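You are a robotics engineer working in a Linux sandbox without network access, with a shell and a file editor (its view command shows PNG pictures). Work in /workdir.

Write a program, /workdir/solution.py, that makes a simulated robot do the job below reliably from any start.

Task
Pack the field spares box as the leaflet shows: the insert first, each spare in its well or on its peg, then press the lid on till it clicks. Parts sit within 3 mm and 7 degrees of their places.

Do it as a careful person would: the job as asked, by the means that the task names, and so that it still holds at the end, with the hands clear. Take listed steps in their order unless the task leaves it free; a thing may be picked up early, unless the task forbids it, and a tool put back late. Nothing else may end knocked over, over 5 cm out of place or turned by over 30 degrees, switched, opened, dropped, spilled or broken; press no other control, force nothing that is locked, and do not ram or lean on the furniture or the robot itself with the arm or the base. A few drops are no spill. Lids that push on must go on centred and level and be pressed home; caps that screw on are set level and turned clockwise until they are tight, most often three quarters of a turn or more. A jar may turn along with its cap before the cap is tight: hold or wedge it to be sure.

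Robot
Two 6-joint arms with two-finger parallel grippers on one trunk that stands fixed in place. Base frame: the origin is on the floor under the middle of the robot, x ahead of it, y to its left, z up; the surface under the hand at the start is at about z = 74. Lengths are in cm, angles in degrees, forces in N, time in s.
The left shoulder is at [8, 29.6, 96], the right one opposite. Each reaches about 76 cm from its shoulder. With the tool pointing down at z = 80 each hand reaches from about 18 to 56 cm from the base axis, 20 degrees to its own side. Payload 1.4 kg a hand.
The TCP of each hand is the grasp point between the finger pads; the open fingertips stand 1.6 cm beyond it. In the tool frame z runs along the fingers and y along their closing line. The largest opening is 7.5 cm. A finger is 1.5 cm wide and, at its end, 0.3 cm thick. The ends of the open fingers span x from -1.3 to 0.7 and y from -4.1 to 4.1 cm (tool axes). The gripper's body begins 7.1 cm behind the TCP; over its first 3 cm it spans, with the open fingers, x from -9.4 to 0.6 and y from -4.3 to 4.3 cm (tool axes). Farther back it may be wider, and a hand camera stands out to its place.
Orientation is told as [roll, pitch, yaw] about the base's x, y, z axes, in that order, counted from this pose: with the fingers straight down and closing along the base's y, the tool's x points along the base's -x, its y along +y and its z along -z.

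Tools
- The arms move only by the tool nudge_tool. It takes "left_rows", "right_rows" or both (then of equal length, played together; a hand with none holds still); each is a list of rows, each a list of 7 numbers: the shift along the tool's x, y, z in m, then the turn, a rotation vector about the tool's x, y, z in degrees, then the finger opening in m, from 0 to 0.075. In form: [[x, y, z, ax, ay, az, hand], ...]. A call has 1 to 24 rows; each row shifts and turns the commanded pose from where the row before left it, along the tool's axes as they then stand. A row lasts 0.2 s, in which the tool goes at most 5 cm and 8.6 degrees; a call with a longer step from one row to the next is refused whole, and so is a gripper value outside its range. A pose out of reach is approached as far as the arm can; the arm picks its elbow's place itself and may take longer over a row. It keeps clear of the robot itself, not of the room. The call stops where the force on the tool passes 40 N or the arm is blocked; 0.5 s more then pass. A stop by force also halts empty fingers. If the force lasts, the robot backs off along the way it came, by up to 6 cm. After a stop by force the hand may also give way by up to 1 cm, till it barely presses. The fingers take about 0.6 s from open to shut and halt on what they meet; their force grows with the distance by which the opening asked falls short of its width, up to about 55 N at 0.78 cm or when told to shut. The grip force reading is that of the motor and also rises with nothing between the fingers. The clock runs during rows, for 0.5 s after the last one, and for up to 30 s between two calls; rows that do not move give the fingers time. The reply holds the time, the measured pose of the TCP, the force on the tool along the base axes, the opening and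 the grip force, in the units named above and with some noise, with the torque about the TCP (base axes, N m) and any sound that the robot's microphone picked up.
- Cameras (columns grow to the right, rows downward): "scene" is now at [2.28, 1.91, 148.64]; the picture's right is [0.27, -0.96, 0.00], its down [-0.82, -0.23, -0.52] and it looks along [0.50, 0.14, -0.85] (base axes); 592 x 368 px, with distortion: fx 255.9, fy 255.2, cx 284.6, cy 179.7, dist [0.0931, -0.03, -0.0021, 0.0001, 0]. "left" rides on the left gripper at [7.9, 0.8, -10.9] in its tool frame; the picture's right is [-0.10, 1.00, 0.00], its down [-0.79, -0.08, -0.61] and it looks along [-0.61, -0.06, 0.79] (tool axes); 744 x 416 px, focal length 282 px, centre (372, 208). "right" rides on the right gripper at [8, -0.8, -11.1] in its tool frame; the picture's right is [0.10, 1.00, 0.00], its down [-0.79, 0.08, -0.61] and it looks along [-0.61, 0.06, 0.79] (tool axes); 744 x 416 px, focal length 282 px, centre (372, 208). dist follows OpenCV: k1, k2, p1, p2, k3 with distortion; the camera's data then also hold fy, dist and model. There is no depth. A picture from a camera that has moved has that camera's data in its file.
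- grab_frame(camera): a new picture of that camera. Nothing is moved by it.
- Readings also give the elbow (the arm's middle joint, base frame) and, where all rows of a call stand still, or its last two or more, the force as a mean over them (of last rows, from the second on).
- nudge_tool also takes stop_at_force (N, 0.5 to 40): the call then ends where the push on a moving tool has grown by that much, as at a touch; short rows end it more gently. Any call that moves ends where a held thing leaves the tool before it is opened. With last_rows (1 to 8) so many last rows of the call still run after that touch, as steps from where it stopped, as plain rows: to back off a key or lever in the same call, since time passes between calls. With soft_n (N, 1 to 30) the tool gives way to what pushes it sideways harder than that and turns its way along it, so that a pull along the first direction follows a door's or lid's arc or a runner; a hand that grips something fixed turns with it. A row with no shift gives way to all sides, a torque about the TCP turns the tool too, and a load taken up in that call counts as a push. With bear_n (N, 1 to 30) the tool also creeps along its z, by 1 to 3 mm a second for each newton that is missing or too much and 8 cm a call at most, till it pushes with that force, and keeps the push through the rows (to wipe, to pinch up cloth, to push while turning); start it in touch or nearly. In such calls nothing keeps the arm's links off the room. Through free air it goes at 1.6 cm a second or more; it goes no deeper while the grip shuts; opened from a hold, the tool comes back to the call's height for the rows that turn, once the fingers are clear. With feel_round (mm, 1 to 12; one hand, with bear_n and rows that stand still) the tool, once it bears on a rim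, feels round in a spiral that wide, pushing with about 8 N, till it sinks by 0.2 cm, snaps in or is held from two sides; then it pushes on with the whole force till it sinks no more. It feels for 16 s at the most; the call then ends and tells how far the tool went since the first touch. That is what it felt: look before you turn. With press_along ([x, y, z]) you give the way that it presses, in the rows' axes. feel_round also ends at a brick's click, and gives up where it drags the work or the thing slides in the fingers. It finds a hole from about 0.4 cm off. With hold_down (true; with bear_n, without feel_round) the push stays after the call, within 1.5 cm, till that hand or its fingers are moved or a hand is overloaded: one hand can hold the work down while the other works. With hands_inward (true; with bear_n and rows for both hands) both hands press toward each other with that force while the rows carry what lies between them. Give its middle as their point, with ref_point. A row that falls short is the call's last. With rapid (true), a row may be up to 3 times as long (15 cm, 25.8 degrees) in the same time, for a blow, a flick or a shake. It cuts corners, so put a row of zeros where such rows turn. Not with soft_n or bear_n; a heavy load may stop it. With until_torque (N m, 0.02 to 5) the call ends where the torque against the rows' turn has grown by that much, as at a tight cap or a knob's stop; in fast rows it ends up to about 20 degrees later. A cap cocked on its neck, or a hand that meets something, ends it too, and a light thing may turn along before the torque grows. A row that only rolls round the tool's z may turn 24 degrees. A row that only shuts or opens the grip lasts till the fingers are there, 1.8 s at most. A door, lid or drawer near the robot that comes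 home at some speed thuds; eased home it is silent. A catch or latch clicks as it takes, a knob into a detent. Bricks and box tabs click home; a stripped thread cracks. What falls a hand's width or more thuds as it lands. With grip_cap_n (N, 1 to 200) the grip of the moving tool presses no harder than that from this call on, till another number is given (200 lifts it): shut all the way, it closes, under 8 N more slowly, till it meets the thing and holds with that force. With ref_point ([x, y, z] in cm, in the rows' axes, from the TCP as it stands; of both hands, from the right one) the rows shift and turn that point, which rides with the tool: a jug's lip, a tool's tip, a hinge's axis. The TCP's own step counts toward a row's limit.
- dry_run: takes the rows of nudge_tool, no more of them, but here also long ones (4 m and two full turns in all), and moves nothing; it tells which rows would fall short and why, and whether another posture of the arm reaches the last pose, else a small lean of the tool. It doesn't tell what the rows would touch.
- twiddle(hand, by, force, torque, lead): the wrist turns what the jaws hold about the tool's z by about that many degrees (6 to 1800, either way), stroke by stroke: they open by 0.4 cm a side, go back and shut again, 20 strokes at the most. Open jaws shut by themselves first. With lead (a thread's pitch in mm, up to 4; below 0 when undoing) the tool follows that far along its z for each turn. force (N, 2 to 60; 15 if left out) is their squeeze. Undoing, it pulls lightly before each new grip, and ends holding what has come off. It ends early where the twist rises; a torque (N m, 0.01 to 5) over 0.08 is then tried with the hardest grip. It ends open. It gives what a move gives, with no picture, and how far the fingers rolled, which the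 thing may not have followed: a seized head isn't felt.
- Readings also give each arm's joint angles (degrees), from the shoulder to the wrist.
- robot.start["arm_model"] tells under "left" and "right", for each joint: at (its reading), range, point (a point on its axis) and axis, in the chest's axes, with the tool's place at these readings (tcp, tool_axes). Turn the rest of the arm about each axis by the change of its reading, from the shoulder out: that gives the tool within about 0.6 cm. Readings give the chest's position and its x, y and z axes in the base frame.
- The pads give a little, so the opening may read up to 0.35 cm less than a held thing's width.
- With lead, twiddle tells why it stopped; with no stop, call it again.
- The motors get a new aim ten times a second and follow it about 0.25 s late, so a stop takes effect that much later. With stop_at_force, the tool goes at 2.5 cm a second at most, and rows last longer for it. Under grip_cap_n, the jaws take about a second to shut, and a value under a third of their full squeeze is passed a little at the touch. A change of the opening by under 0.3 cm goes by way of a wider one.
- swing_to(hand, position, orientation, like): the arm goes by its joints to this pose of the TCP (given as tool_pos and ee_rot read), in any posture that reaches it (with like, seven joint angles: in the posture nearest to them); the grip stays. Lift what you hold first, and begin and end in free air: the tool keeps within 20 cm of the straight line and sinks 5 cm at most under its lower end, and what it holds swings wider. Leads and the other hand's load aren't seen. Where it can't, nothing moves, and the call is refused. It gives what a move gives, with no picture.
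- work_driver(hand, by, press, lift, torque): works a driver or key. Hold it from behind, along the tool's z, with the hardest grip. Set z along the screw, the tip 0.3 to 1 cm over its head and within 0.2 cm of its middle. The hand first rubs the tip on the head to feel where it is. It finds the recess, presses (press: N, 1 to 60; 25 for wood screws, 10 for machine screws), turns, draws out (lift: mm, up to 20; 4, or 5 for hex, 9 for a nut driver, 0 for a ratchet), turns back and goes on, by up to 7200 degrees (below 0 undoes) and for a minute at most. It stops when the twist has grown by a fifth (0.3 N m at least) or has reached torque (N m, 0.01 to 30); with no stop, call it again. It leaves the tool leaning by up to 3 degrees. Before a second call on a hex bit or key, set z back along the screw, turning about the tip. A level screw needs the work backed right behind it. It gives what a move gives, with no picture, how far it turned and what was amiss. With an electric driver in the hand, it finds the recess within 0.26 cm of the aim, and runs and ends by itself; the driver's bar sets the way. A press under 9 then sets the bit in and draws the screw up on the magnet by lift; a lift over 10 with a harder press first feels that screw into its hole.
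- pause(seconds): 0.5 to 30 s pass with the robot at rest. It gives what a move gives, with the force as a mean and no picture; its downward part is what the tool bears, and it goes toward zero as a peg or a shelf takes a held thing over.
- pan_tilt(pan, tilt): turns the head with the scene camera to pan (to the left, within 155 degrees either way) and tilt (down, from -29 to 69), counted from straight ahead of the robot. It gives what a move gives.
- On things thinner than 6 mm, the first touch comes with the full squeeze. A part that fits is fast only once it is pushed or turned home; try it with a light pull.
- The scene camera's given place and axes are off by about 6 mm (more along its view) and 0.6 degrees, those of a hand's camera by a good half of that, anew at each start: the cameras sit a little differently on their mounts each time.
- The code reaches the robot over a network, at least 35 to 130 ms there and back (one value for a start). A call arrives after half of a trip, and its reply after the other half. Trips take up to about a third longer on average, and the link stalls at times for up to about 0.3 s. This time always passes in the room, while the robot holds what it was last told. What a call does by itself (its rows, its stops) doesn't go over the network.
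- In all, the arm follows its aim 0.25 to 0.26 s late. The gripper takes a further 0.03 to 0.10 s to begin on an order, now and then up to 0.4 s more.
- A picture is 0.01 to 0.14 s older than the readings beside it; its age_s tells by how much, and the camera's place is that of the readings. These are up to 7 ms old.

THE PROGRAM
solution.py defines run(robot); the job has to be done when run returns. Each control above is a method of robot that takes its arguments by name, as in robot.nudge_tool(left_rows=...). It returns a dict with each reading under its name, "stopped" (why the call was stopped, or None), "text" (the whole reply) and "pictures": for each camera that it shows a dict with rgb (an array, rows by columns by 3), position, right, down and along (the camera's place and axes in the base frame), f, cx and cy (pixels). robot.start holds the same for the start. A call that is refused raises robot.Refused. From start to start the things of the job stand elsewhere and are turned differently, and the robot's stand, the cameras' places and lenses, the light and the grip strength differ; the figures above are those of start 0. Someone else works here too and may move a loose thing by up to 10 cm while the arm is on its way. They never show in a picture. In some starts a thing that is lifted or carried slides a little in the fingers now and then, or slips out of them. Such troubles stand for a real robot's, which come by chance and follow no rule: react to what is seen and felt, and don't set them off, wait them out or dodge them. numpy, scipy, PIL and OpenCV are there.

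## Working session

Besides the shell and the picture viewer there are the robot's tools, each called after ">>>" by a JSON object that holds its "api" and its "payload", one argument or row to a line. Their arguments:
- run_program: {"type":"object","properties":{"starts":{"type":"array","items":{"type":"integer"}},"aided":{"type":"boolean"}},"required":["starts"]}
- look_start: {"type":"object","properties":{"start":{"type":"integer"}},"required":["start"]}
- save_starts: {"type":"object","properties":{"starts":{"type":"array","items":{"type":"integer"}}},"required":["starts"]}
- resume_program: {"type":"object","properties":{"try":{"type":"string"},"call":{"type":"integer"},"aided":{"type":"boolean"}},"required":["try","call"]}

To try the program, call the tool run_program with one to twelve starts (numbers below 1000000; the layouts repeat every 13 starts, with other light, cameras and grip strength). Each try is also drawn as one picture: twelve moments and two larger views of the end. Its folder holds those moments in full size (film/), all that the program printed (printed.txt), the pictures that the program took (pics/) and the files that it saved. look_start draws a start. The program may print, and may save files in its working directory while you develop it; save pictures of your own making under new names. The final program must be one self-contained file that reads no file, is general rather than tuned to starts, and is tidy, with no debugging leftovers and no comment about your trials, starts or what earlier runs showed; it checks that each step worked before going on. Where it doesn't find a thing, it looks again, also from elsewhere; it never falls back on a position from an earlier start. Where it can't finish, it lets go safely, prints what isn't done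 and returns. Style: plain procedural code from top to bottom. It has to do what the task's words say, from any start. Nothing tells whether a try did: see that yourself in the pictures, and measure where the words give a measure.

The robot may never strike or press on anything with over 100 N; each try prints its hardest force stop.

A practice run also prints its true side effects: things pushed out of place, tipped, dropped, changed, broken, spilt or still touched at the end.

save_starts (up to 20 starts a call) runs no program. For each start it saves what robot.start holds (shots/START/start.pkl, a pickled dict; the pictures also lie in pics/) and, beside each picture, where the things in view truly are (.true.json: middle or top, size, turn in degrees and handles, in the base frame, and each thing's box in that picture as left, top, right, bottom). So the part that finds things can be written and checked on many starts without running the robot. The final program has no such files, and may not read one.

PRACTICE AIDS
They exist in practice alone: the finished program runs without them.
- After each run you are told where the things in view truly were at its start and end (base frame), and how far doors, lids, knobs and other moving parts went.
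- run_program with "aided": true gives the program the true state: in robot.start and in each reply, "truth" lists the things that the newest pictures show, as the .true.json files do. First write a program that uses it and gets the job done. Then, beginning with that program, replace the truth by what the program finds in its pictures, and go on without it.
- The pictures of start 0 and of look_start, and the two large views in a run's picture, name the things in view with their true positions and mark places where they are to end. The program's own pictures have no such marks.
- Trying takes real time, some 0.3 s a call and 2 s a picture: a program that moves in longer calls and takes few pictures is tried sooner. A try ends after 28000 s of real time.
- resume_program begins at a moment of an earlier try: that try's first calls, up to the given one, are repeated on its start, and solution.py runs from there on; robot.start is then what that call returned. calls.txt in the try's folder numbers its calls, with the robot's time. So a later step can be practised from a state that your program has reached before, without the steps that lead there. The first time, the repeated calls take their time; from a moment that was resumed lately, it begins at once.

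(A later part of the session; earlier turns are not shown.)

```bash
cd /workdir; cat src/d_vision.py src/e_seeing.py
```

```text
# ---------------------------------------------------------------- fitting models to a picture

def colour_maps(image):
    """For each colour, how well every pixel has it (0 to 1). Glare may hide green and blue."""
    hue, saturation, value = cv2.split(cv2.cvtColor(np.clip(image / 255, 0, 1), cv2.COLOR_RGB2HSV))
    maps = [np.zeros_like(hue)]
    for middle, half, dullest, richest, darkest, brightest in COLOURS:
        outside = [(np.abs((hue - middle + 180) % 360 - 180) - half) / (0.6 * half),
                   (dullest - saturation) / (0.3 * dullest + 0.05), (saturation - richest) / 0.15,
                   (darkest - value) / 0.15, (value - brightest) / 0.2]
        maps.append(np.clip(1 - np.max(outside, axis=0), 0, 1))
    glare = 0.6 * ((value > 0.75) & (saturation < 0.2))
    for colour in (GREEN, BLUE):
        maps[colour] = np.maximum(maps[colour], glare).astype(np.float32)
    return maps


def prepare(camera, picture):
    """Undistorts a picture and maps its edges (as doubled angles, at three blurs) and its colours."""
    lens = np.array([[picture['f'], 0, picture['cx'] - 0.5],
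                     [0, picture.get('fy', picture['f']), picture['cy'] - 0.5], [0, 0, 1]])
    rgb = np.asarray(picture['rgb'], np.float32)
    if 'dist' in picture:
        maps = cv2.initUndistortRectifyMap(lens, np.array(picture['dist'], float), None, lens, rgb.shape[1::-1], cv2.CV_32F)
        rgb = cv2.remap(rgb, *maps, cv2.INTER_CUBIC, borderMode=cv2.BORDER_REPLICATE)
    image = cv2.GaussianBlur(rgb, (0, 0), 0.6)
    dx, dy = cv2.Scharr(image, -1, 1, 0) / 32, cv2.Scharr(image, -1, 0, 1) / 32
    xx, yy, xy = (dx * dx).sum(2), (dy * dy).sum(2), (dx * dy).sum(2)
    faint = np.hypot(1.5 * np.sqrt(np.median(xx + yy)), 0.04 * image.mean(2)).astype(np.float32)
    edges = np.dstack([xx - yy, 2 * xy]) / (xx + yy + faint ** 2 + 0.1)[..., None]
    return dict(camera=camera + ' camera', image=image, faint=faint, focal=np.diag(lens)[:2], centre=lens[:2, 2],
                edges=[edges] + [cv2.GaussianBlur(edges, (0, 0), blur) for blur in (1.2, 2.5)],
                colours=colour_maps(image))


def project(shot, points):
    return points[..., :2] / np.maximum(points[..., 2:], 0.1) * shot['focal'] + shot['centre']


def sample(image, pixels, method=cv2.INTER_LINEAR):
    """Values at an array (rows by columns by 2) of pixel positions; zero outside the picture."""
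    return cv2.remap(image, pixels.astype(np.float32), None, method)


def in_picture(shot, points, border=3):
    pixels = project(shot, points)
    last = np.array(shot['image'].shape[1::-1]) - 1
    return (points[..., 2] > 2) & (pixels > border).all(-1) & (pixels < last - border).all(-1)


def blocked(model, eye, points, grow):
    """Which points lie in or behind a model's solids, seen from eye (all in the model's axes)."""
    rays = points - eye
    nearest = np.clip(rays @ (model['middle'] - eye) / (rays * rays).sum(1), 0, 1)
    near = np.linalg.norm(eye + nearest[:, None] * rays - model['middle'], axis=1) < model['radius'] + 0.3
    result = np.zeros(len(points), bool)
    if near.any():
        normals, offsets = model['planes'][..., :3], model['planes'][..., 3] - grow
        approach = np.tensordot(rays[near], normals, (1, 2)) + 1e-9
        meets = -(normals @ eye + offsets) / approach
        enters = np.where(approach < 0, meets, 0).max(2)
        result[near] = (enters < np.where(approach > 0, meets, 1).min(2).clip(max=1)).any(1)
    return result


def scenery(shot, without=()):
    """The models that may hide something, each with its pose in the camera's axes."""
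    back = inverse(where(shot['camera']))
    return [(frame['model'], back @ where(name)) for name, frame in FRAMES.items()
            if 'model' in frame and name not in without and not frame.get('lost')]


def shown_points(shot, model, pose, others, most):
    """A model's edge points and colour spots that show at this pose, and how many edge points could."""
    eye, skin = inverse(pose)[:3, 3], model['skin']
    sight = unit(eye - skin[:, :3])
    facing = (sight * skin[:, 3:6]).sum(1)
    limb = (skin[:, 7] > 0) & (np.abs(facing) < 0.087 * np.linalg.norm(sight[:, :2], axis=1))
    edges = np.r_[model['creases'], np.c_[skin[limb, :3], unit(np.cross(skin[limb, 3:6], sight[limb]))]]
    spots = skin[(facing > 0.35) & (skin[:, 6] != ANY)]
    edges, spots = edges[::len(edges) // (2 * most) + 1], spots[::len(spots) // (most // 4) + 1]
    points = np.r_[edges[:, :3], spots[:, :3]]
    bare = ~blocked(model, eye, points, -0.01)
    seen = carry(pose, points)
    shown = bare & in_picture(shot, seen)
    for other, other_pose in others:
        if shown.any():
            camera = inverse(other_pose)
            shown[shown] = ~blocked(other, camera[:3, 3], carry(camera, seen[shown]), 0.1)
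    return edges[shown[:len(edges)]], spots[shown[len(edges):]], bare[:len(edges)].sum()


def outlook(shot, group, pose, others=(), most=400):
    """What a group of models, each with its pose in the group, shows at this pose (camera axes)."""
    placed = [(model, pose @ inside) for model, inside in group]
    points, directions, spots, colours, could = [], [], [], [], 0
    for k, (model, inside) in enumerate(group):
        edge, spot, bare = shown_points(shot, *placed[k], [*others, *placed[:k], *placed[k + 1:]], most)
        points.append(carry(inside, edge[:, :3]))
        directions.append(edge[:, 3:] @ inside[:3, :3].T)
        spots.append(carry(inside, spot[:, :3]))
        colours.append(spot[:, 6].astype(int))
        could += bare
    points, directions = np.vstack(points), np.vstack(directions)
    pixels = project(shot, carry(pose, points))
    du, dv = unit(project(shot, carry(pose, points + 0.01 * directions)) - pixels).T
    return dict(points=points, pixels=pixels, normals=np.c_[dv, -du], doubled=np.c_[dv * dv - du * du, -2 * du * dv],
                spots=np.vstack(spots), colours=np.concatenate(colours), share=len(points) / max(1, could))


def pixel_slopes(shot, pose, points, normals):
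    """How far each edge point moves across its edge, in pixels, for a small step of the model."""
    seen = carry(pose, points)
    across = normals * shot['focal'] / seen[:, 2:]
    push = np.c_[across, -(across * seen[:, :2]).sum(1) / seen[:, 2]] @ pose[:3, :3]
    return np.c_[push, np.cross(points, push)]


def edge_scores(shot, view, pose, steps, blur):
    """How well the model's edges lie on the picture's after each of these steps."""
    keep = slice(None, None, len(view['points']) // 100 + 1)
    points = view['points'][keep]
    moved = points + steps[:, None, :3] + np.cross(steps[:, None, 3:], points)
    return (sample(shot['edges'][blur], project(shot, carry(pose, moved))) * view['doubled'][keep]).sum(2).mean(1)


def colour_scores(shot, view, pose, shifts):
    """How well the picture has the model's colours after each of these shifts."""
    total, weight = np.zeros(len(shifts)), 1e-9
    for colour in set(view['colours']):
        spots = view['spots'][view['colours'] == colour]
        pixels = project(shot, carry(pose, spots[::len(spots) // 16 + 1] + shifts[:, None]))
        worth = min(len(spots), 6) * (2 if colour < PALE else 1)
        total += worth * sample(shot['colours'][colour], pixels).mean(1)
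        weight += worth
    return total / weight


def rough_step(shot, view, pose, cov):
    """The likeliest of many random steps of the model, narrowed down from coarse to fine."""
    slopes = pixel_slopes(shot, pose, view['points'], view['normals'])
    stiffness = slopes.T @ slopes / len(slopes)
    doubt = np.sqrt(np.trace(stiffness @ cov))
    best, unlikely = np.zeros(6), np.linalg.inv(cov)
    for blur, width, count in ((2, np.inf, 5000), (2, 5, 1000), (1, 2, 500)):
        if doubt > (6 if width == np.inf else width / 2):
            narrowed = np.linalg.inv(unlikely + stiffness / width ** 2)
            steps = np.r_[[best], best + STATE['random'].normal(size=(count, 6)) @ np.linalg.cholesky(narrowed).T]
            scores = edge_scores(shot, view, pose, steps, blur) - 0.003 * ((steps @ unlikely) * steps).sum(1)
            best = steps[scores.argmax()]
    return best


def nearest_edges(shot, view, reach):
    """For each edge point, how far along its normal the picture's edge lies, and whether there is one."""
    offsets = np.arange(-reach - 1, reach + 1.01, 0.5)
    normals = view['normals']
    line = view['pixels'][:, None] + offsets[:, None] * normals[:, None]
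    along = normals[:, None, ::-1] * [1, -1]
    profile = sum(sample(shot['image'], line + k * along, cv2.INTER_CUBIC) for k in (-0.8, 0, 0.8)) / 3
    strength = np.linalg.norm(profile[:, 2:] - profile[:, :-2], axis=2) / sample(shot['faint'] + 0.3, line[:, 1:-1]).clip(0.3)
    before, here, after = strength[:, :-2], strength[:, 1:-1], strength[:, 2:]
    aligned = (sample(shot['edges'][0], line[:, 2:-2]) * view['doubled'][:, None]).sum(2)
    merit = (here >= before) & (here > after) & (aligned > 0.2)
    merit = merit * np.minimum(here, 4) * np.exp(-2 * (offsets[2:-2] / reach) ** 2)
    pick = np.arange(len(merit)), merit.argmax(1)
    between_samples = (before - after)[pick] / np.minimum((before - 2 * here + after)[pick], -1e-6) / 4
    return offsets[2:-2][pick[1]] + between_samples.clip(-0.5, 0.5), merit[pick] > 0


def fit(shot, group, pose, cov, others):
    """Fits a group of models to the picture, from a pose (camera axes) known to within cov. None if too little shows."""
    cov = cov + np.eye(6) * 1e-9
    view = outlook(shot, group, pose, others)
    if len(view['points']) < 12:
        return None
    step = rough_step(shot, view, pose, cov)
    for reach in (4, 2.5, 1.5):
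        now = pose @ as_pose(step)
        view = outlook(shot, group, now, others)
        if len(view['points']) < 12:
            return None
        gaps, found = nearest_edges(shot, view, reach)
        slopes = pixel_slopes(shot, now, view['points'], view['normals'])
        wanted = gaps + slopes @ step
        distinct = len(np.unique(view['pixels'] // 4, axis=0))
        worth = min(distinct, 40) / len(gaps) / 0.4 ** 2
        for _ in range(4):
            weights = worth * found / (1 + ((wanted - slopes @ step) / (0.3 * reach)) ** 2)
            information, pull = slopes.T @ (weights[:, None] * slopes), slopes.T @ (weights * wanted)
            step = np.linalg.solve(cov @ information + np.eye(6), cov @ pull)
    misses = wanted - slopes @ step
    return dict(view, step=step, pose=pose @ as_pose(step), colour_match=colour_scores(shot, view, now, np.zeros((1, 3)))[0], information=information, pull=pull, distinct=distinct,
                surprise=step @ np.linalg.solve(cov, step), misses=misses, found=found, slopes=slopes, weights=weights, wanted=wanted,
                edge_match=np.mean(found / (1 + (misses / 0.8) ** 4)))


# ---------------------------------------------------------------- keeping track of things

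NUDGE = sigmas(0.5, 0.02, 0.1, 4)
SLIDE = sigmas(0.3, 0.3, 6, 6)


def things():
    """The things whose places are known, the large ones first."""
    names = [name for name, frame in FRAMES.items() if 'kind' in frame and not frame['lost']]
    return sorted(names, key=lambda name: (name.endswith('tray'), -FRAMES[name]['model']['radius']))


def root_of(name):
    """The outermost thing that this one sits in."""
    parent = FRAMES[name]['parent']
    return name if parent is None or parent in ARMS else root_of(parent)


def fit_frames(shot, names, extra=np.zeros(6)):
    """Fits these frames' models as one rigid group, from where they are believed to be."""
    pose, slope = between(shot['camera'], names[0])
    own = slope[:, FRAMES[root_of(names[0])]['states']] * extra
    group = [(FRAMES[name]['model'], between(names[0], name)[0]) for name in names]
    result = fit(shot, group, pose, slope @ STATE['cov'] @ slope.T + own @ own.T, scenery(shot, names))
    return result and dict(result, slope=slope)


def convincing(result, kind):
    least = 0.3 if kind == 'nut' else 0.42
    return (result['edge_match'] > least and result['surprise'] < 30
            and (result['colour_match'] > 0.35 or len(result['spots']) < 6))


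def follow(shot, name):
    """Finds a thing again close to its place and learns from it: 'seen', 'hidden' or 'missing'."""
    kind, root = FRAMES[name]['kind'], root_of(name)
    tries = [np.zeros(6)] + ([SLIDE if FRAMES[name]['parent'] else NUDGE] if root == name else [])
    for extra in tries:
        result = fit_frames(shot, [name], extra)
        shot['fits'][name] = result
        if result is None or result['share'] < (0.15 if result['distinct'] > 60 else 0.4):
            return 'missing' if extra.any() else 'hidden'
        if convincing(result, kind) and not (extra.any() and result['edge_match'] < 0.5):
            loosen(root, extra)
            trust = 0.02 if kind.endswith('tray') else 1
            learn(result['slope'], trust * result['information'], trust * result['pull'])
            return 'seen'
    return 'missing'


def find_fingers(shot, hand):
    """Learns from the empty fingers how the camera sits on the hand."""
    result = shot['fits'][hand] = fit_frames(shot, [hand])
    if result and result['edge_match'] > 0.5 and result['surprise'] < 40:
        learn(result['slope'], result['information'] / 4, result['pull'] / 4)


def find_bearings(shot):
    """While a camera's aim is still vague, sets it roughly by all that it shows."""
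    names = [name for name in things() if FRAMES[root_of(name)]['parent'] is None]
    if names:
        slope = between(shot['camera'], names[0])[1][3:]
        if np.trace(slope @ STATE['cov'] @ slope.T) > np.radians(1.5) ** 2:
            result = fit_frames(shot, names)
            if not result or result['edge_match'] < 0.35 or result['distinct'] < 100:
                return False
            learn(result['slope'], result['information'] / 50, result['pull'] / 50)
    return True


def digest(camera, picture):
    """Updates the estimate by a picture; the shot that comes back tells what was seen in it."""
    shot = dict(prepare(camera, picture), fits={}, status={})
    if camera in ARMS:
        note_joints(camera, joints_for(camera, read_camera(picture) @ inverse(ARMS[camera]['mount'])))
        if not held_by(camera):
            find_fingers(shot, camera)
    elif shot['camera'] not in FRAMES:
        set_frame(shot['camera'], None, read_camera(picture), sigmas(0.4, 0.9, 0.5, 0.5))
    if find_bearings(shot):
        for name in things():
            shot['status'][name] = follow(shot, name)
    shot['pose'] = where(shot['camera'])
    return shot


def held_by(hand):
    return [name for name in things() if FRAMES[name]['parent'] == hand]


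def look(robot, camera):
    return digest(camera, robot.grab_frame(camera=camera)['pictures'][camera])
```

```bash
cd /workdir; cat src/g_motion.py src/h_plan.py src/j_handle.py
```

```text
# ---------------------------------------------------------------- moving the soft arms
# A joint sticks until its command leads it by some degrees, so every command
# leads by what that joint last needed in that direction.

LEAD = np.array([[-0.55, -1.8, -1.3, -1.5, -1.15, -1.0], [0.55, 1.5, 0.8, 1.6, 1.15, 1.0]])
SMALLEST_MOVE = np.array([0.02, 0.04, 0.04, 0.4, 0.3, 0.3])
TRAVEL_HEIGHT = TABLE + BOX['height'] + 2.2


def link_angles(hand):
    """The joint readings corrected for the play and give of the gears."""
    arm = ARMS[hand]
    return arm['joints'] + arm['effect'][:, 10:] @ arm['errors'][10:]


def angles_for(hand, poses):
    """The link angles at which the tool truly has these poses."""
    arm = ARMS[hand]
    angles = joints_for(hand, inverse(FRAMES[hand + ' foot']['pose']) @ poses @ inverse(FRAMES[hand]['pose']))
    typical = np.where(np.isfinite(angles), angles, arm['joints']).reshape(-1, 6)[0]
    return angles - joint_errors(hand, typical, np.zeros(6)) @ arm['errors']


def pose_at(hand, angles):
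    """The tool's true pose at these link angles."""
    true = angles + joint_errors(hand, angles, np.zeros(6)) @ ARMS[hand]['errors']
    return FRAMES[hand + ' foot']['pose'] @ arm_chain(hand, true)[0] @ FRAMES[hand]['pose']


def room_to_limits(angles):
    """Degrees left to the nearest joint limit or to a straight elbow; negative when out of reach."""
    room = np.minimum(angles - JOINT_LOW, JOINT_HIGH - angles)
    room[..., 2] = np.minimum(room[..., 2], angles[..., 2] - np.degrees(FOREARM_BEND) - 3)
    return np.nan_to_num(room.min(), nan=-99)


def take_reply(reply):
    for hand, arm in ARMS.items():
        note_joints(hand, joints_for(hand, read_tool(reply, hand)))
        arm['width'] = reply[hand + '_grip_width']
        FRAMES[hand]['model'] = gripper_model(arm['width'])
    STATE['reply'] = reply
    STATE['clicks'] += reply['text'].lower().count('click')


def restate_command(robot, hand):
    """After a call that ended by itself, commands the arm to stay where it is."""
    arm = ARMS[hand]
    arm['command'] = np.clip(arm['joints'], JOINT_LOW + 0.5, JOINT_HIGH - 0.5)
    pose = arm_chain(hand, arm['command'])[0]
    take_reply(robot.swing_to(hand=hand, position=pose[:3, 3].tolist(),
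                              orientation=Rotation.from_matrix((pose @ DOWN)[:3, :3]).as_euler('xyz', True).tolist()))


def send(robot, hand, commands, **options):
    """Plays joint commands, one to a row. False if the robot ended the call early."""
    arm = ARMS[hand]
    low = np.maximum(JOINT_LOW + 0.5, [-np.inf, -np.inf, np.degrees(FOREARM_BEND) + 4, -np.inf, -np.inf, -np.inf])
    rows, last = [], arm_chain(hand, arm['command'])[0]
    for command in np.clip(commands, low, JOINT_HIGH - 0.5):
        pose = arm_chain(hand, command)[0]
        step = as_step(inverse(last) @ pose)
        pieces = int(max(np.linalg.norm(step[:3]) / 4.9, np.degrees(np.linalg.norm(step[3:])) / 8.5)) + 1
        for k in range(pieces):
            moved = as_pose(step * k / pieces)[:3, :3].T @ step[:3] / pieces
            rows.append([*(moved / 100).tolist(), *np.degrees(step[3:] / pieces).tolist(), arm['opening'] / 100])
        last, arm['command'] = pose, command
    for first in range(0, len(rows), 24):
        reply = robot.nudge_tool(**{hand + '_rows': rows[first:first + 24]}, **options)
        take_reply(reply)
        if reply['stopped'] or 'out of reach' in reply['text'] or 'bear_n' in options:
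            restate_command(robot, hand)
            return not reply['stopped']
    return True


def drive(robot, hand, path, free=True):
    """Leads the links along a path of angles; in free air it learns how far each joint trails."""
    arm, start = ARMS[hand], link_angles(hand)
    path = np.array(path)
    steps = np.diff(np.r_[[start], path], axis=0)
    moving = np.abs(path - start).max(0) > SMALLEST_MOVE
    upward = np.where(moving, 0.5 + 0.5 * np.clip(steps / (0.3 * np.abs(steps).mean(0) + 1e-9), -1, 1), 0.5)
    leads = arm['lead'][0] + upward * (arm['lead'][1] - arm['lead'][0])
    commands = np.where(moving, path, start) + leads
    if len(path) > 1:
        commands = np.r_[[start + leads[0]], commands]
    done = send(robot, hand, commands)
    if done and free:
        now = link_angles(hand)
        for j in np.nonzero(moving & (np.abs(upward[-1] - 0.5) > 0.49))[0]:
            way = int(upward[-1, j] > 0.5)
            short = np.clip(path[-1, j] - now[j], -0.6, 0.6)
            arm['lead'][way, j] = np.clip(arm['lead'][way, j] + 0.8 * short, *(LEAD[way, j] + np.array([-1.2, 1.2])))
    return done


def grip(robot, hand, opening, force=200):
    arm = ARMS[hand]
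    arm['opening'] = float(np.clip(opening, 0, OPEN))
    return send(robot, hand, [arm['command']] * 2, grip_cap_n=force)


def line_to(hand, goal, step):
    """Link angles along the straight way from the tool's pose to the goal."""
    start = where(hand)
    way = as_step(inverse(start) @ goal)
    count = int(max(np.linalg.norm(way[:3]), np.degrees(np.linalg.norm(way[3:])) / 2.5) / step) + 1
    path = angles_for(hand, np.array([start @ as_pose(way * (k + 1) / count) for k in range(count)]))
    path += np.linspace(1, 0, count + 1)[1:, None] * (link_angles(hand) - angles_for(hand, start))
    return path[np.isfinite(path).all(1)]


def glide(robot, hand, goal, step=1.0, free=True):
    path = line_to(hand, goal, step)
    return len(path) > 0 and drive(robot, hand, path, free)


def angles_to_shift(hand, point, move):
    """Link angles that shift a point of the tool by move while the wrist joints stay put."""
    angles = link_angles(hand)
    goal = carry(pose_at(hand, angles), point) + move
    for _ in range(3):
        here = carry(pose_at(hand, angles), point)
        _, axes, points = arm_chain(hand, angles)
        slope = np.radians(np.cross(axes[:3], here - points[:3]).T)
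        angles[:3] += np.linalg.solve(slope.T @ slope + 1e-4 * np.eye(3), slope.T @ (goal - here))
    return angles


def settle(robot, hand, point, goal, across, up, tries=8):
    """Brings a point of the tool to the goal by small corrections; tells whether it got there."""
    for attempt in range(tries + 1):
        miss = goal - carry(where(hand), point)
        if np.hypot(*miss[:2]) < across and abs(miss[2]) < up:
            return True
        if attempt == tries or not drive(robot, hand, [angles_to_shift(hand, point, miss)]):
            return False


def lowest_point(hand, pose):
    heights = [carry(pose, hand_points(hand, OPEN)[:, :3])[:, 2].min() - 0.5]
    for name in held_by(hand):
        heights.append(carry(pose @ FRAMES[name]['pose'], FRAMES[name]['model']['creases'][:, :3])[:, 2].min())
    return min(heights)


def travel(robot, hand, goal):
    """Goes by the joints to a pose above the things, keeping the hand and its load above them."""
    start, end = link_angles(hand), angles_for(hand, goal)
    if not np.isfinite(end).all():
        return False
    speed = np.array([4, 5, 6, 7, 7, 7]) * (0.8 if held_by(hand) else 1)
    count = int((np.abs(end - start) / speed).max() * 1.3) + 2
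    share = np.linspace(0, 1, count + 1)[1:]
    share = (share + (1 - np.cos(np.pi * share)) / 2) / 2
    path = start + share[:, None] * (end - start)
    for k in range(count - 1):
        pose = pose_at(hand, path[k])
        raised = angles_for(hand, shift(z=max(0, TRAVEL_HEIGHT - lowest_point(hand, pose))) @ pose)
        if room_to_limits(raised) > 1:
            path[k] = raised
    return drive(robot, hand, path)


def parking_pose(hand):
    return tool_pose((22, 48 * SIDE[hand], 96), 25 * SIDE[hand], 5)


def park(robot, hand):
    if np.linalg.norm(where(hand)[:3, 3] - parking_pose(hand)[:3, 3]) > 5:
        travel(robot, hand, parking_pose(hand))


def begin_motion(robot):
    STATE['clicks'] = 0
    for arm in ARMS.values():
        arm.update(lead=LEAD.copy(), opening=OPEN)
    take_reply(robot.start)
    for hand in ARMS:
        restate_command(robot, hand)


# ---------------------------------------------------------------- choosing grips

PAD = np.array([0.1, 0.0, 1.3])
TILTS = (-8, 0, 8, 16, 24, 30, 36, 42, 47, 51, 55)
# Height of the fingertips above a thing's foot, then the width for each yaw of the grip.
GRIPS = {'pot': (1.45, {0: 3.6}), 'oil': (1.45, {0: 2.55}), 'reel': (1.45, {0: 4.2}), 'primer': (1.35, {0: 2.0}),
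         'filter': (1.45, {0: 1.5}), 'nut': (0.45, {0: 1.63}), 'sprocket': (0.4, {0: 3.3}),
         'insert': (2.0, {0: 0.9, 90: 3.3}), 'lid': (1.2, {0: 1.05, 90: 5.75})}


@functools.lru_cache(maxsize=None)
def gripper_points(opening):
    depths = np.r_[np.arange(1.55, -3, -0.35), np.arange(-3.3, -7.2, -0.75)]
    _, back, front, thick = (np.interp(-depths, -np.array(FINGER)[:, 0], column) for column in np.array(FINGER).T)
    points = [[x, side * (opening / 2 + y), z, 0]
              for z, x0, x1, y1 in zip(depths, back, front, thick) for side in (1, -1)
              for x, y in [(x0, 0), (x1, 0)] + [(x, y1) for x in np.linspace(x0, x1, int((x1 - x0) / 0.8) + 2)]]
    points += [[x, y, z, 0.5] for x in np.linspace(-8.9, 0.3, 7) for y in np.linspace(-5, 5, 6) for z in (-7.4, -10)]
    return np.array(points + [[-4.4, 0, -15, 5]])


def hand_points(hand, opening):
    """Spheres (centre and radius, tool axes) that outline the fingers, the gripper and its camera."""
    camera = FRAMES[hand + ' camera']['pose'][:3, 3]
    return np.r_[gripper_points(opening), [[*camera, 1.4], [*(camera + [-3, 0, -2]), 1.4]]]


def planes_near(centre, placed):
    """The solids (planes in the room's axes) of these placed models within a hand's span of a point."""
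    solids = []
    for model, pose in placed:
        normals = model['planes'][..., :3] @ pose[:3, :3].T
        planes = np.tile([0.0, 0.0, 0.0, -99.0], (len(normals), 16, 1))
        planes[:, :normals.shape[1]] = np.dstack([normals, model['planes'][..., 3] - normals @ pose[:3, 3]])
        solids.append(planes[(planes @ np.r_[centre, 1]).max(1) < 18])
    return np.vstack(solids + [np.tile([0.0, 0.0, 1.0, -TABLE], (1, 16, 1))]).astype(np.float32)


def clearance(spheres, poses, solids, floor=-np.inf):
    """The least distance between the solids and the spheres at any of these poses, lifted to the floor if below it."""
    centres = np.vstack([carry(pose, spheres[:, :3]) for pose in poses])
    radii = np.tile(spheres[:, 3], len(poses))
    centres[:, 2] = np.maximum(centres[:, 2], floor)
    low = centres[:, 2] - radii < TRAVEL_HEIGHT - 1
    points = np.c_[centres[low], np.ones(low.sum())].astype(np.float32)
    distances = np.tensordot(solids, points, (2, 1)).max(1).min(0, initial=9)
    return (distances - radii[low]).min(initial=9)


def unsurveyed(spheres, pose, limits):
    """How far the hand reaches low over the part of the table behind and beside the job's things."""
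    centres = carry(pose, spheres[:, :3])
    beyond = (centres[:, :2] + spheres[:, 3:] - limits)[centres[:, 2] - spheres[:, 3] < TABLE + 13]
    return beyond.max(initial=0)


def grip_on(kind, yaw, tilt):
    """The tool's pose in a thing's axes."""
    lowest = (np.array([[0.72, 1.55], [-0.43, 1.55]]) - PAD[::2]) @ [np.sin(np.radians(tilt)), np.cos(np.radians(tilt))]
    y = INSERT['rib'][1] if kind == 'insert' else 0
    return tool_pose((0, y, GRIPS[kind][0] + lowest.max()), yaw, tilt) @ shift(*-PAD)


def above(hand, pose, height):
    """The pose raised by this height, and the higher it is the more drawn in toward the shoulder."""
    outward = unit(pose[:2, 3] - [6, 30 * SIDE[hand]])
    return shift(*-outward * max(0, height - 6) * 0.6, height) @ pose


def approach_cost(hand, tool, openings, solids, own, limits):
    """The cost of coming down to this tool pose; infinite if out of reach or blocked."""
    angles = angles_for(hand, np.array([above(hand, tool, height) for height in (0, 6, 9)]))
    room = room_to_limits(angles)
    if room < 2.5:
        return np.inf
    spheres = hand_points(hand, openings[0])
    if clearance(spheres, [tool], solids) < 0.15 or clearance(spheres, [tool], own) < 0.15:
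        return np.inf
    floor = carry(tool, PAD)[2] + 0.2
    gap = min(clearance(spheres, [above(hand, tool, height) for height in (0, 1.2, 3)], solids, floor),
              clearance(hand_points(hand, openings[1]), [tool], solids, floor))
    if gap < 0.15:
        return np.inf
    return (9 * max(0, 1 - gap / 0.8) ** 2 + 2 * max(0, 1 - room / 14) ** 2 + (angles[0, 5] / 110) ** 2
            + unsurveyed(spheres, tool, limits))


def approaches(hand, name, pose, style, tilt, spare, world):
    """The cheapest way to have the hand on a thing that stands at this pose: cost and tool pose."""
    kind = FRAMES[name]['kind']
    width, step = GRIPS[kind][1][style], min(MODELS[kind]['symmetry'] or 15, 180)
    own = planes_near(pose[:3, 3], [(MODELS[kind], pose)])[:-1]
    best = np.inf, None
    for yaw in range(style, style + 360, step):
        tool = pose @ grip_on(kind, yaw, tilt)
        cost = approach_cost(hand, tool, (min(OPEN, width + spare), width), world[0], own, world[1])
        if cost < best[0]:
            best = cost, tool
    return best


def surroundings(name, centre):
    """The solids round a point, without the named thing, and the far limits of the surveyed table."""
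    placed = [(FRAMES[other]['model'], where(other)) for other in things()]
    corners = np.vstack([carry(pose, model['creases'][:, :3]) for model, pose in placed])
    others = [entry for other, entry in zip(things(), placed) if other != name]
    return planes_near(centre, others), np.maximum(corners.max(0)[:2], centre[:2]) + [4, 1.5]


def plan_move(name, source, target, fine, hands=tuple(SIDE)):
    """The best hand and grip to carry a thing from one pose to another, or None. Fine work wants an upright tool."""
    kind, best = FRAMES[name]['kind'], None
    here, there = surroundings(name, source[:3, 3]), surroundings(name, target[:3, 3])
    for tilt in sorted(TILTS, key=abs):
        leaning = (max(tilt, -2 * tilt) / (16 if fine else 45)) ** 2
        for hand in hands:
            for style, width in GRIPS[kind][1].items():
                if best and leaning > best['cost']:
                    continue
                for spare in (2.2, 1.0):
                    cost, pick = approaches(hand, name, source, style, tilt, spare, here)
                    if pick is not None:
                        break
                if pick is not None:
                    more, place = approaches(hand, name, target, style, tilt, 0.7, there)
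                    cost += more + leaning + (spare < 2)
                    if place is not None and (best is None or cost < best['cost']):
                        best = dict(cost=cost, hand=hand, tilt=tilt, width=width, opening=min(OPEN, width + spare),
                                    pick=inverse(source) @ pick, place=inverse(target) @ place)
    return best


def seat_pose(index):
    """Where a spare's foot belongs, in the insert's axes."""
    kind, x, y, _ = SEATS[index]
    return shift(x, y, INSERT['top'] if kind in ON_PEG else 0.35)


# ---------------------------------------------------------------- picking and placing

ORIGIN = np.zeros(3)


def pick_up(robot, name, plan):
    """Grips a thing and lifts it above the others; tells whether it is in the hand."""
    hand, kind = plan['hand'], FRAMES[name]['kind']
    ARMS[hand]['opening'] = plan['opening']
    over_top = MODELS[kind]['size'][2] - GRIPS[kind][0] + 1.0
    travel(robot, hand, above(hand, where(name) @ plan['pick'], 9))
    for height in (over_top, 0):
        if look(robot, hand)['status'].get(name) != 'seen':
            return False
        goal = above(hand, where(name) @ plan['pick'], height)
        glide(robot, hand, goal)
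        settle(robot, hand, PAD, carry(goal, PAD), 0.15, 0.15 + height / 5, 3)
    look(robot, hand)
    settle(robot, hand, PAD, carry(where(name) @ plan['pick'], PAD), 0.1, 0.1, 3)
    say('grasp err', as_step(inverse(where(name) @ plan['pick']) @ where(hand)) * [1, 1, 1, 57, 57, 57], true_of(name))
    grip(robot, hand, 0, 200 if kind in ('insert', 'lid') else 25)
    say('width', ARMS[hand]['width'], plan['width'], STATE['reply'][hand + '_gripper_force'])
    if abs(ARMS[hand]['width'] - plan['width'] + 0.1) > 0.4:
        return False
    loosen(name, sigmas(0.1, 0.02, 1.5, 2))
    rehang(name, hand)
    before = FRAMES[name]['pose']
    glide(robot, hand, above(hand, where(hand), 4), free=False)
    shot = look(robot, hand)
    say('in hand change', as_step(inverse(before) @ FRAMES[name]['pose']) * [1, 1, 1, 57, 57, 57], true_of(name))
    glide(robot, hand, above(hand, where(name) @ plan['pick'], 5), 2)
    return shot['status'].get(name) == 'seen'


def arc_miss(hand, name, goal):
    """Where a held thing's foot would pass the goal's height if the shoulder alone lowered it, from the goal."""
    foot = where(name)[:3, 3]
    _, axes, points = arm_chain(hand, link_angles(hand))
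    way = np.cross(axes[1], foot - points[1])
    return foot + way * (goal[2, 3] - foot[2]) / way[2] - goal[:3, 3], way


def line_up(robot, hand, name, goal, tolerance, tries=12):
    """Holds a thing just over the goal, placed so that lowering the shoulder takes it there."""
    reach = MODELS[FRAMES[name]['kind']]['radius']
    for attempt in range(tries):
        foot = FRAMES[name]['pose'][:3, 3]
        miss, way = arc_miss(hand, name, goal)
        off = as_step(inverse(goal) @ where(name))
        askew = np.hypot(*off[3:5]) * reach > 0.12 + 0.02 * attempt or abs(off[5]) * reach > (0.06 if reach > 5 else 0.5)
        say('   line', attempt, miss[:2] * 10, f'h {off[2]:.2f}', np.degrees(off[3:]), 'lag', ARMS[hand]['command'] - link_angles(hand))
        level = 0.2 < off[2] < 0.7
        if np.hypot(*miss[:2]) < tolerance and level and not askew:
            return True
        hover = goal[:3, 3] + way / way[2] * (off[2] if level and not askew else 0.45)
        if askew:
            wanted = goal.copy()
            wanted[:3, 3] = hover
            path = line_to(hand, wanted @ inverse(FRAMES[name]['pose']), 9)
        else:
            path = [angles_to_shift(hand, foot, hover - where(name)[:3, 3])]
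            if level:
                path[0][1] = link_angles(hand)[1]
        drive(robot, hand, path)
    return False


def dip(robot, hand, name, goal, depth):
    """Lowers a held thing by the shoulder alone to this depth below the goal; returns the depth reached."""
    way = arc_miss(hand, name, goal)[1]
    start = link_angles(hand)
    angle = np.degrees((goal[2, 3] - depth - where(name)[2, 3]) / way[2])
    drive(robot, hand, [start + [0, angle * share, 0, 0, 0, 0] for share in np.linspace(0.2, 1, 5)], free=False)
    return goal[2, 3] - where(name)[2, 3]


def let_go(robot, hand, name, plan, parent):
    grip(robot, hand, plan['width'] + 0.8)
    rehang(name, parent)
    glide(robot, hand, above(hand, where(hand), 3.5), 0.7)
    glide(robot, hand, above(hand, where(hand), 5.5), 2)
```

```bash
cd /workdir; cat ex8.py tools/dev.py tools/lib.py tools/mk.sh; ls runs/011_start12 runs/011_start4; ls runs/011_start12/film
```

```text
def boot(robot):
    begin_estimate(robot.start); begin_motion(robot); DEV['truth']=robot.start['truth']
    for h in SIDE: park(robot,h)
    take_reply(robot.pan_tilt(pan=12,tilt=56)); r=robot.grab_frame(camera='scene'); place_truth(r['truth']); place_truth([t for t in robot.start['truth'] if t['name'].endswith('tray')]); digest('scene',r['pictures']['scene'])
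    for h,s in (('right',-1),('left',1)):
        for p,yaw,t in (([32,10,94],10,8),([45,14,92],0,18)) if h=='right' else (([36,24,95],0,12),([46,17,92],-10,18),([44,34,90],20,12)):
            travel(robot,h,tool_pose((p[0],p[1]*s,p[2]),yaw,t)); r=robot.grab_frame(camera=h); place_truth([t for t in r['truth'] if t['name'].endswith('tray')]); digest(h,r['pictures'][h])
        if h=='right': park(robot,h)
def put_in(robot,name,plan,parent,seat,entry,tol):
    hand=plan['hand']; rel=seat@plan['place']@inverse(plan['pick'])
    mouth=lambda: where(parent)@shift(z=entry)@rel
    tool=lambda h: above(hand,where(parent)@rel@inverse(FRAMES[name]['pose']),h)
    travel(robot,hand,tool(9)); look(robot,hand)
    glide(robot,hand,tool(entry+1.2)); look(robot,hand)
    for attempt in range(4):
        for k in range(3):
            ok=line_up(robot,hand,name,mouth(),tol); look(robot,hand); m=arc_miss(hand,name,mouth())[0]
            say('  after look',m*10,ok)
            if np.hypot(*m[:2])<tol*1.3: break
        checkpoint('hover')
        d=dip(robot,hand,name,mouth(),.6); off=as_step(inverse(mouth())@where(name)); say('DIP',name,f'{d:.2f}',off[:2]*10,'lag',ARMS[hand]['command']-link_angles(hand),STATE['reply'][hand+'_wrist_force'])
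        loosen('box',sigmas(.15,0,0,.5)); look(robot,hand); off=as_step(inverse(mouth())@where(name)); say('   seen',off*[10,10,1,57,57,57],true_of(name))
        if -off[2]>.25: break
        glide(robot,hand,shift(z=.8)@where(hand),free=False)
    else: return False
    glide(robot,hand,shift(z=where(parent)[2,3]+rel[2,3]-where(name)[2,3]-.25)@where(hand),.5,free=False)
    loosen('box',sigmas(.15,0,0,.5)); look(robot,hand); say('DOWN',as_step(inverse(where(parent)@rel)@where(name))*[10,10,1,57,57,57],true_of(name))
    let_go(robot,hand,name,plan,parent); loosen('box',sigmas(.15,0,0,.5))
    set_frame(name,parent,rel,sigmas(.06,.05,.2 if name=='insert' else 1,.5 if name=='insert' else 8))
    look(robot,hand); say('SEATED',name,as_step(inverse(rel)@FRAMES[name]['pose'])*[10,10,10,57,57,57],true_of(name)); return True
def job(robot):
    boot(robot); checkpoint('boot')
    steps=[('insert','box',shift(z=BOX['floor']),BOX['height']-BOX['floor'],.05)]; used=set()
    for i,(k,*_) in enumerate(SEATS):
        n=[n for n in things() if FRAMES[n]['kind']==k and n not in used][0]; used.add(n); steps.append((n,'insert',seat_pose(i),1.3 if k in ON_PEG else 1.07,.025))
    for name,parent,seat,entry,tol in steps:
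        plan=plan_move(name,where(name),where(parent)@seat,True)
        if not plan or plan['tilt']>37: say('skip',name); continue
        say('=====',name,plan['hand'],plan['tilt'],plan['cost']); park(robot,[h for h in SIDE if h!=plan['hand']][0])
        if not pick_up(robot,name,plan): say('PICK FAILED'); return
        checkpoint('held')
        if not put_in(robot,name,plan,parent,seat,entry,tol): say('PUT FAILED'); return
        checkpoint('done')
def run(robot):
    try: job(Spy(robot))
    finally: dump()
# ---- development harness (not part of the final program)
import pickle,time,os
np.set_printoptions(precision=2,suppress=True,linewidth=190)
DEV=dict(n=0,log=[],truth=None,t0=time.time())
KIND={'field spares box':'box','moulded insert':'insert','starter cord reel':'reel','fuel filter':'filter','mixing oil shot':'oil','gear grease pot':'pot','fuel primer':'primer','rim sprocket':'sprocket','long cover nut':'nut','spares box lid':'lid'}
def say(*a): print(f"[{DEV['n']} {STATE['reply']['clock']:.0f}s]" if 'reply' in STATE else '',*a,flush=True)
class Spy:
    def __init__(s,robot): s.r=robot; s.start=robot.start; s.Refused=robot.Refused
    def __getattr__(s,k):
        def call(**kw):
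            r=getattr(s.r,k)(**kw); DEV['n']+=1
            if r.get('truth'): DEV['truth']=r['truth']
            DEV['log'].append((DEV['n'],k,kw,{a:b for a,b in r.items() if a!='pictures'},{h:ARMS[h]['command'].copy() for h in ARMS}))
            if r.get('stopped') or any(w in r.get('text','').lower() for w in('click','thud','sound','out of reach','crack')): say('TEXT',r.get('stopped'),[l for l in r['text'].split('\n') if not l.startswith(('left_','right_','chest','head','clock','left joints','right joints'))])
            return r
        return call
_digest=digest
def snapshot(): return dict(FRAMES={n:{k:v for k,v in f.items() if k!='model'} for n,f in FRAMES.items()},ARMS=ARMS,STATE={k:v for k,v in STATE.items() if k not in('shots',)},n=DEV['n'])
def restore(d):
    FRAMES.clear(); FRAMES.update(d['FRAMES']); ARMS.update(d['ARMS']); STATE.update(d['STATE']); DEV['n']=d['n']
    for n,f in FRAMES.items():
        if 'kind' in f: f['model']=MODELS[f['kind']]
        if n in ARMS: f['model']=gripper_model(ARMS[n].get('width',7.5))
def digest(camera,picture):
    os.makedirs('dev',exist_ok=True)
    s=snapshot(); s['STATE']=dict(s['STATE']); k=2*len(ARM_SPREAD)+6*len(FRAMES); s['STATE']['cov']=STATE['cov'][:k,:k]; s['STATE'].pop('reply',None)
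    pickle.dump(dict(s,camera=camera,picture=picture,truth=DEV['truth']),open(f"dev/{DEV['n']:04d}.pkl",'wb'))
    shot=_digest(camera,picture)
    say('look',camera,' '.join(f"{n[:3]}{'' if shot['status'].get(n,'seen')=='seen' else '?!'}:{f['edge_match']*10:.0f}{min(9,f['colour_match']*10):.0f}/{f['surprise']:.0f}" for n,f in shot['fits'].items() if f and shot['status'].get(n)!='hidden' and not n.endswith('tray')))
    return shot
def checkpoint(tag): pickle.dump(snapshot(),open(f"cp_{DEV['n']}_{tag}.pkl",'wb')); say('CHECKPOINT',tag)
def dump(): pickle.dump(DEV['log'],open('calls.pkl','wb'))
def place_truth(truth):
    seen={}
    for t in truth:
        k=KIND.get(t['name'],t['name'])
        if k in MODELS:
            seen[k]=seen.get(k,0)+1; n=k if k not in('nut','filter') else f'{k} {seen[k]}'
            if n not in FRAMES: set_frame(n,None,shift(*t['centre'][:2],t['foot_top_z'][0])@turn('z',t['yaw']),sigmas(.3,.03 if k in('box','insert','lid') else .2,.1,2),model=MODELS[k],kind=k,lost=False)
def true_of(name):
    c=where(name)[:3,3]; T=[t for t in DEV['truth'] if KIND.get(t['name'])==FRAMES[name]['kind']]
    if T: t=min(T,key=lambda t:np.hypot(*(t['centre'][:2]-c[:2]))); return f"true {t['centre'][:2]} z{t['foot_top_z'][0]} yaw{t['yaw']} tilt{t['tilt']} | est {c} yaw{heading(where(name)):.1f} tilt{lean(where(name)):.1f}"
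import glob,pickle,sys,time,os
os.chdir('/workdir')
_src=''.join(open(f).read() for f in sorted(glob.glob('src/[a-x]_*.py')))
open('/tmp/_lib.py','w').write(_src)
exec(compile(_src,'/tmp/_lib.py','exec'))
sys.path.insert(0,'/workdir/tools')
from sheet import sheet
np.set_printoptions(precision=2,suppress=True,linewidth=190)
KIND={'field spares box':'box','moulded insert':'insert','starter cord reel':'reel','fuel filter':'filter','mixing oil shot':'oil','gear grease pot':'pot','fuel primer':'primer','rim sprocket':'sprocket','long cover nut':'nut','spares box lid':'lid'}
def truth_things(truth):
    out={}
    for t in truth:
        if t['name'] in KIND:
            k=KIND[t['name']]; n=k if k not in('nut','filter') else k+(' 2' if k+' 1' in out else ' 1')
            out[n]=(k,shift(t['centre'][0],t['centre'][1],t['foot_top_z'][0])@turn('z',t['yaw']),t)
    return out
def cmd_pose(c):
    T=shift(*c[0]); T[:3,:3]=c[1]; return T
def replay_state(d):
    for h in SIDE:
        if 'cmd' in d:
            q=joints_for(h,cmd_pose(d['cmd'][h]))
            if np.isfinite(q).all(): ARMS[h]['command']=q
        tool=read_tool(d,h)
        if h in d.get('pictures',{}): tool=read_camera(d['pictures'][h])@inverse(ARMS[h]['mount'])
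        note_joints(h,joints_for(h,tool)); FRAMES[h]['model']=gripper_model(d[h+'_grip_width'])
def draw(shot,fits,s=2,crop=None):
    im=cv2.resize(shot['image'].clip(0,255).astype(np.uint8)[:,:,::-1],None,fx=s,fy=s,interpolation=cv2.INTER_CUBIC).copy()
    for n,f in fits.items():
        if f is None: continue
        px=project(shot,carry(f['pose'],f['points']))
        good=f['found']&(np.abs(f['misses'])<.8) if 'found' in f else np.ones(len(px),bool)
        for p,g in zip(px,good):
            cv2.circle(im,tuple((((p+.5)*s-.5)*16).astype(int)),10 if s<4 else 18,(0,255,0) if g else (255,0,255),-1,cv2.LINE_AA,4)
    return im
def tfit(shot,names):
    pose,slope=between(shot['camera'],names[0])
    group=[(FRAMES[n]['model'],between(names[0],n)[0]) for n in names]
    f=fit(shot,group,pose,slope@STATE['cov']@slope.T,scenery(shot,names))
    if f: f.update(slope=slope,prior=slope@STATE['cov']@slope.T)
    return f
def truth_replay(run,verbose=False,each=None):
    """replays a log with things placed by truth"""
    L=pickle.load(open(f'runs/{run}/log.pkl','rb'))
    begin_estimate(L[0][1]); TH=truth_things(L[0][1]['truth'])
    for t,d in L:
        if t=='scene': TH=truth_things(d['truth']); break
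    TH={n:v for n,v in TH.items() if v[2]['tilt']<20}
    for n,(k,T,t) in TH.items(): set_frame(n,None,T,sigmas(.04,.02,.1,.4),model=MODELS[k],kind=k)
    big=[n for n in('box','insert','lid') if n in TH]; order=big+[n for n in TH if n not in big]
    for i,(tag,d) in enumerate(L[1:]):
        if not d.get('pictures'): continue
        replay_state(d); cam,pic=list(d['pictures'].items())[0]
        if cam=='scene': set_frame('scene camera',None,read_camera(pic),sigmas(.5,1,.5,.5))
        shot=prepare(cam,pic); fits={}; txt=''
        if cam in SIDE:
            f=fits[cam]=tfit(shot,[cam])
            if f and f['edge_match']>.4 and f['surprise']<40: learn(f['slope'],f['information']/4,f['pull']/4)
        s=between(shot['camera'],'box')[1]
        if np.degrees(np.sqrt(np.trace((s@STATE['cov']@s.T)[3:,3:])))>1.2:
            f=tfit(shot,order)
            if f: txt+=f" ALL:{f['edge_match']:.2f}/{f['surprise']:.0f}"
            if f and f['edge_match']>.35: learn(f['slope'],f['information']/50,f['pull']/50)
        for n in order:
            f=fits[n]=tfit(shot,[n])
            if f is None: continue
            f['used']=f['edge_match']>.45 and f['surprise']<30 and f['share']>.3
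            if f['used']: learn(f['slope'],f['information'],f['pull'])
            txt+=f" {n}:{f['edge_match']:.2f}/{f['surprise']:.0f}"
        if verbose: print(i,cam,txt)
        if each: each(i,tag,d,shot,fits)
def plot(series,title='',size=(480,400),line=True,lim=None):
    w,h=size; im=np.full((h,w,3),255,np.uint8); A=np.vstack([np.c_[x,y] for x,y in series]); A=A[np.isfinite(A).all(1)]
    lo,hi=(A.min(0),A.max(0)) if lim is None else map(np.array,lim); sp=hi-lo+1e-9; lo=lo-.05*sp; sp=sp*1.1
    px=lambda x,y:(int(40+(x-lo[0])/sp[0]*(w-50)),int(h-25-(y-lo[1])/sp[1]*(h-45)))
    for a in (0,1):
        st=10**np.floor(np.log10(sp[a]/4)); st*=[1,1,2,2,5,5,5,5,5,5,5][int(sp[a]/4/st)]
        for v in np.arange(np.ceil(lo[a]/st),(lo[a]+sp[a])/st)*st:
            p,q=(px(v,lo[1]),px(v,lo[1]+sp[1])) if a==0 else (px(lo[0],v),px(lo[0]+sp[0],v))
            cv2.line(im,p,q,(220,220,220)); cv2.putText(im,f'{v:.4g}',(p[0]-10,h-8) if a==0 else (2,p[1]+4),0,.35,(0,0,0))
    for (x,y),c in zip(series,[(200,0,0),(0,0,220),(0,150,0),(160,0,160),(0,140,200),(0,0,0)]*9):
        P=[px(a,b) for a,b in zip(x,y) if np.isfinite(a+b)]
        for i,p in enumerate(P):
            cv2.circle(im,p,2,c,-1)
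            if line and i: cv2.line(im,P[i-1],p,c,1,cv2.LINE_AA)
    cv2.putText(im,title,(60,14),0,.5,(0,0,0)); return im
def rectify(shot,T,w,h,s=20,cam=None):
    u,v=np.meshgrid(np.arange(-w/2,w/2,1/s),np.arange(h/2,-h/2,-1/s)); P=carry(inverse(where(shot['camera']) if cam is None else cam)@T,np.dstack([u,v,0*u]))
    im=sample(shot['image'],project(shot,P),cv2.INTER_CUBIC).clip(0,255).astype(np.uint8)[:,:,::-1].copy()
    for a in range(-int(w/2),int(w/2)+1):
        for b in range(-int(h/2),int(h/2)+1): cv2.circle(im,(int(round((a+w/2)*s)),int(round((h/2-b)*s))),2 if (a%5==0 and b%5==0) else 0,(0,255,255),-1)
    return im
def layout_truth(s):
    import json
    out={}
    T=pickle.load(open('tools/layouts.pkl','rb'))[s%13]
    extra=[t for f in glob.glob(f'shots/{s%13}/pics/*.true.json') for t in json.load(open(f))['things']]
    for f in glob.glob(f'runs/010_start{s%13 if s%13!=1 else 14}/log.pkl'):
        if not {'picking tray','lid tray'}<={t['name'] for t in T+extra}: extra+=[t for _,d in pickle.load(open(f,'rb')) for t in d['truth']]
    trays={t['name']:t for t in extra+T if t['name'] in('picking tray','lid tray')}
    return [t for t in T if t['name'] in KIND]+list(trays.values())
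def place_truth(truth,sig=None):
    for n,(k,T,t) in truth_things(truth).items(): set_frame(n,None,T,sigmas(.04,.02,.1,.4) if sig is None else sig,model=MODELS[k],kind=k,lost=False)
    for t in truth:
        if t['name'] in('picking tray','lid tray'): set_frame(t['name'],None,shift(*t['centre'][:2],74)@turn('z',t['yaw']),sigmas(.1,.02,.1,.5),model=MODELS[t['name']],kind=t['name'],lost=False)
#!/bin/bash
# mk.sh [extra files...]: builds solution.py from src plus development files
cd /workdir; cat src/[a-z]_*.py "$@" > solution.py; python3 -c "import ast;ast.parse(open('solution.py').read())" && wc -l solution.py
runs/011_start12:
calls.pkl
calls.txt
cp_130_hover.pkl
cp_165_hover.pkl
cp_19_boot.pkl
cp_33_held.pkl
cp_57_hover.pkl
cp_95_hover.pkl
dev
film
film.png
pics
printed.txt
solution.py

runs/011_start4:
calls.pkl
calls.txt
cp_102_hover.pkl
cp_110_done.pkl
cp_121_held.pkl
cp_151_hover.pkl
cp_159_done.pkl
cp_174_held.pkl
cp_189_hover.pkl
cp_197_done.pkl
cp_19_boot.pkl
cp_211_held.pkl
cp_254_hover.pkl
cp_262_done.pkl
cp_276_held.pkl
cp_293_hover.pkl
cp_301_done.pkl
cp_316_held.pkl
cp_345_hover.pkl
cp_35_held.pkl
cp_362_hover.pkl
cp_383_hover.pkl
cp_420_hover.pkl
cp_47_hover.pkl
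cp_55_done.pkl
cp_70_held.pkl
dev
film
film.png
pics
printed.txt
solution.py
00_0s.png
01_11s.png
02_28s.png
03_41s.png
04_60s.png
05_71s.png
06_89s.png
07_100s.png
08_120s.png
09_134s.png
10_159s.png
11_175s.png
```

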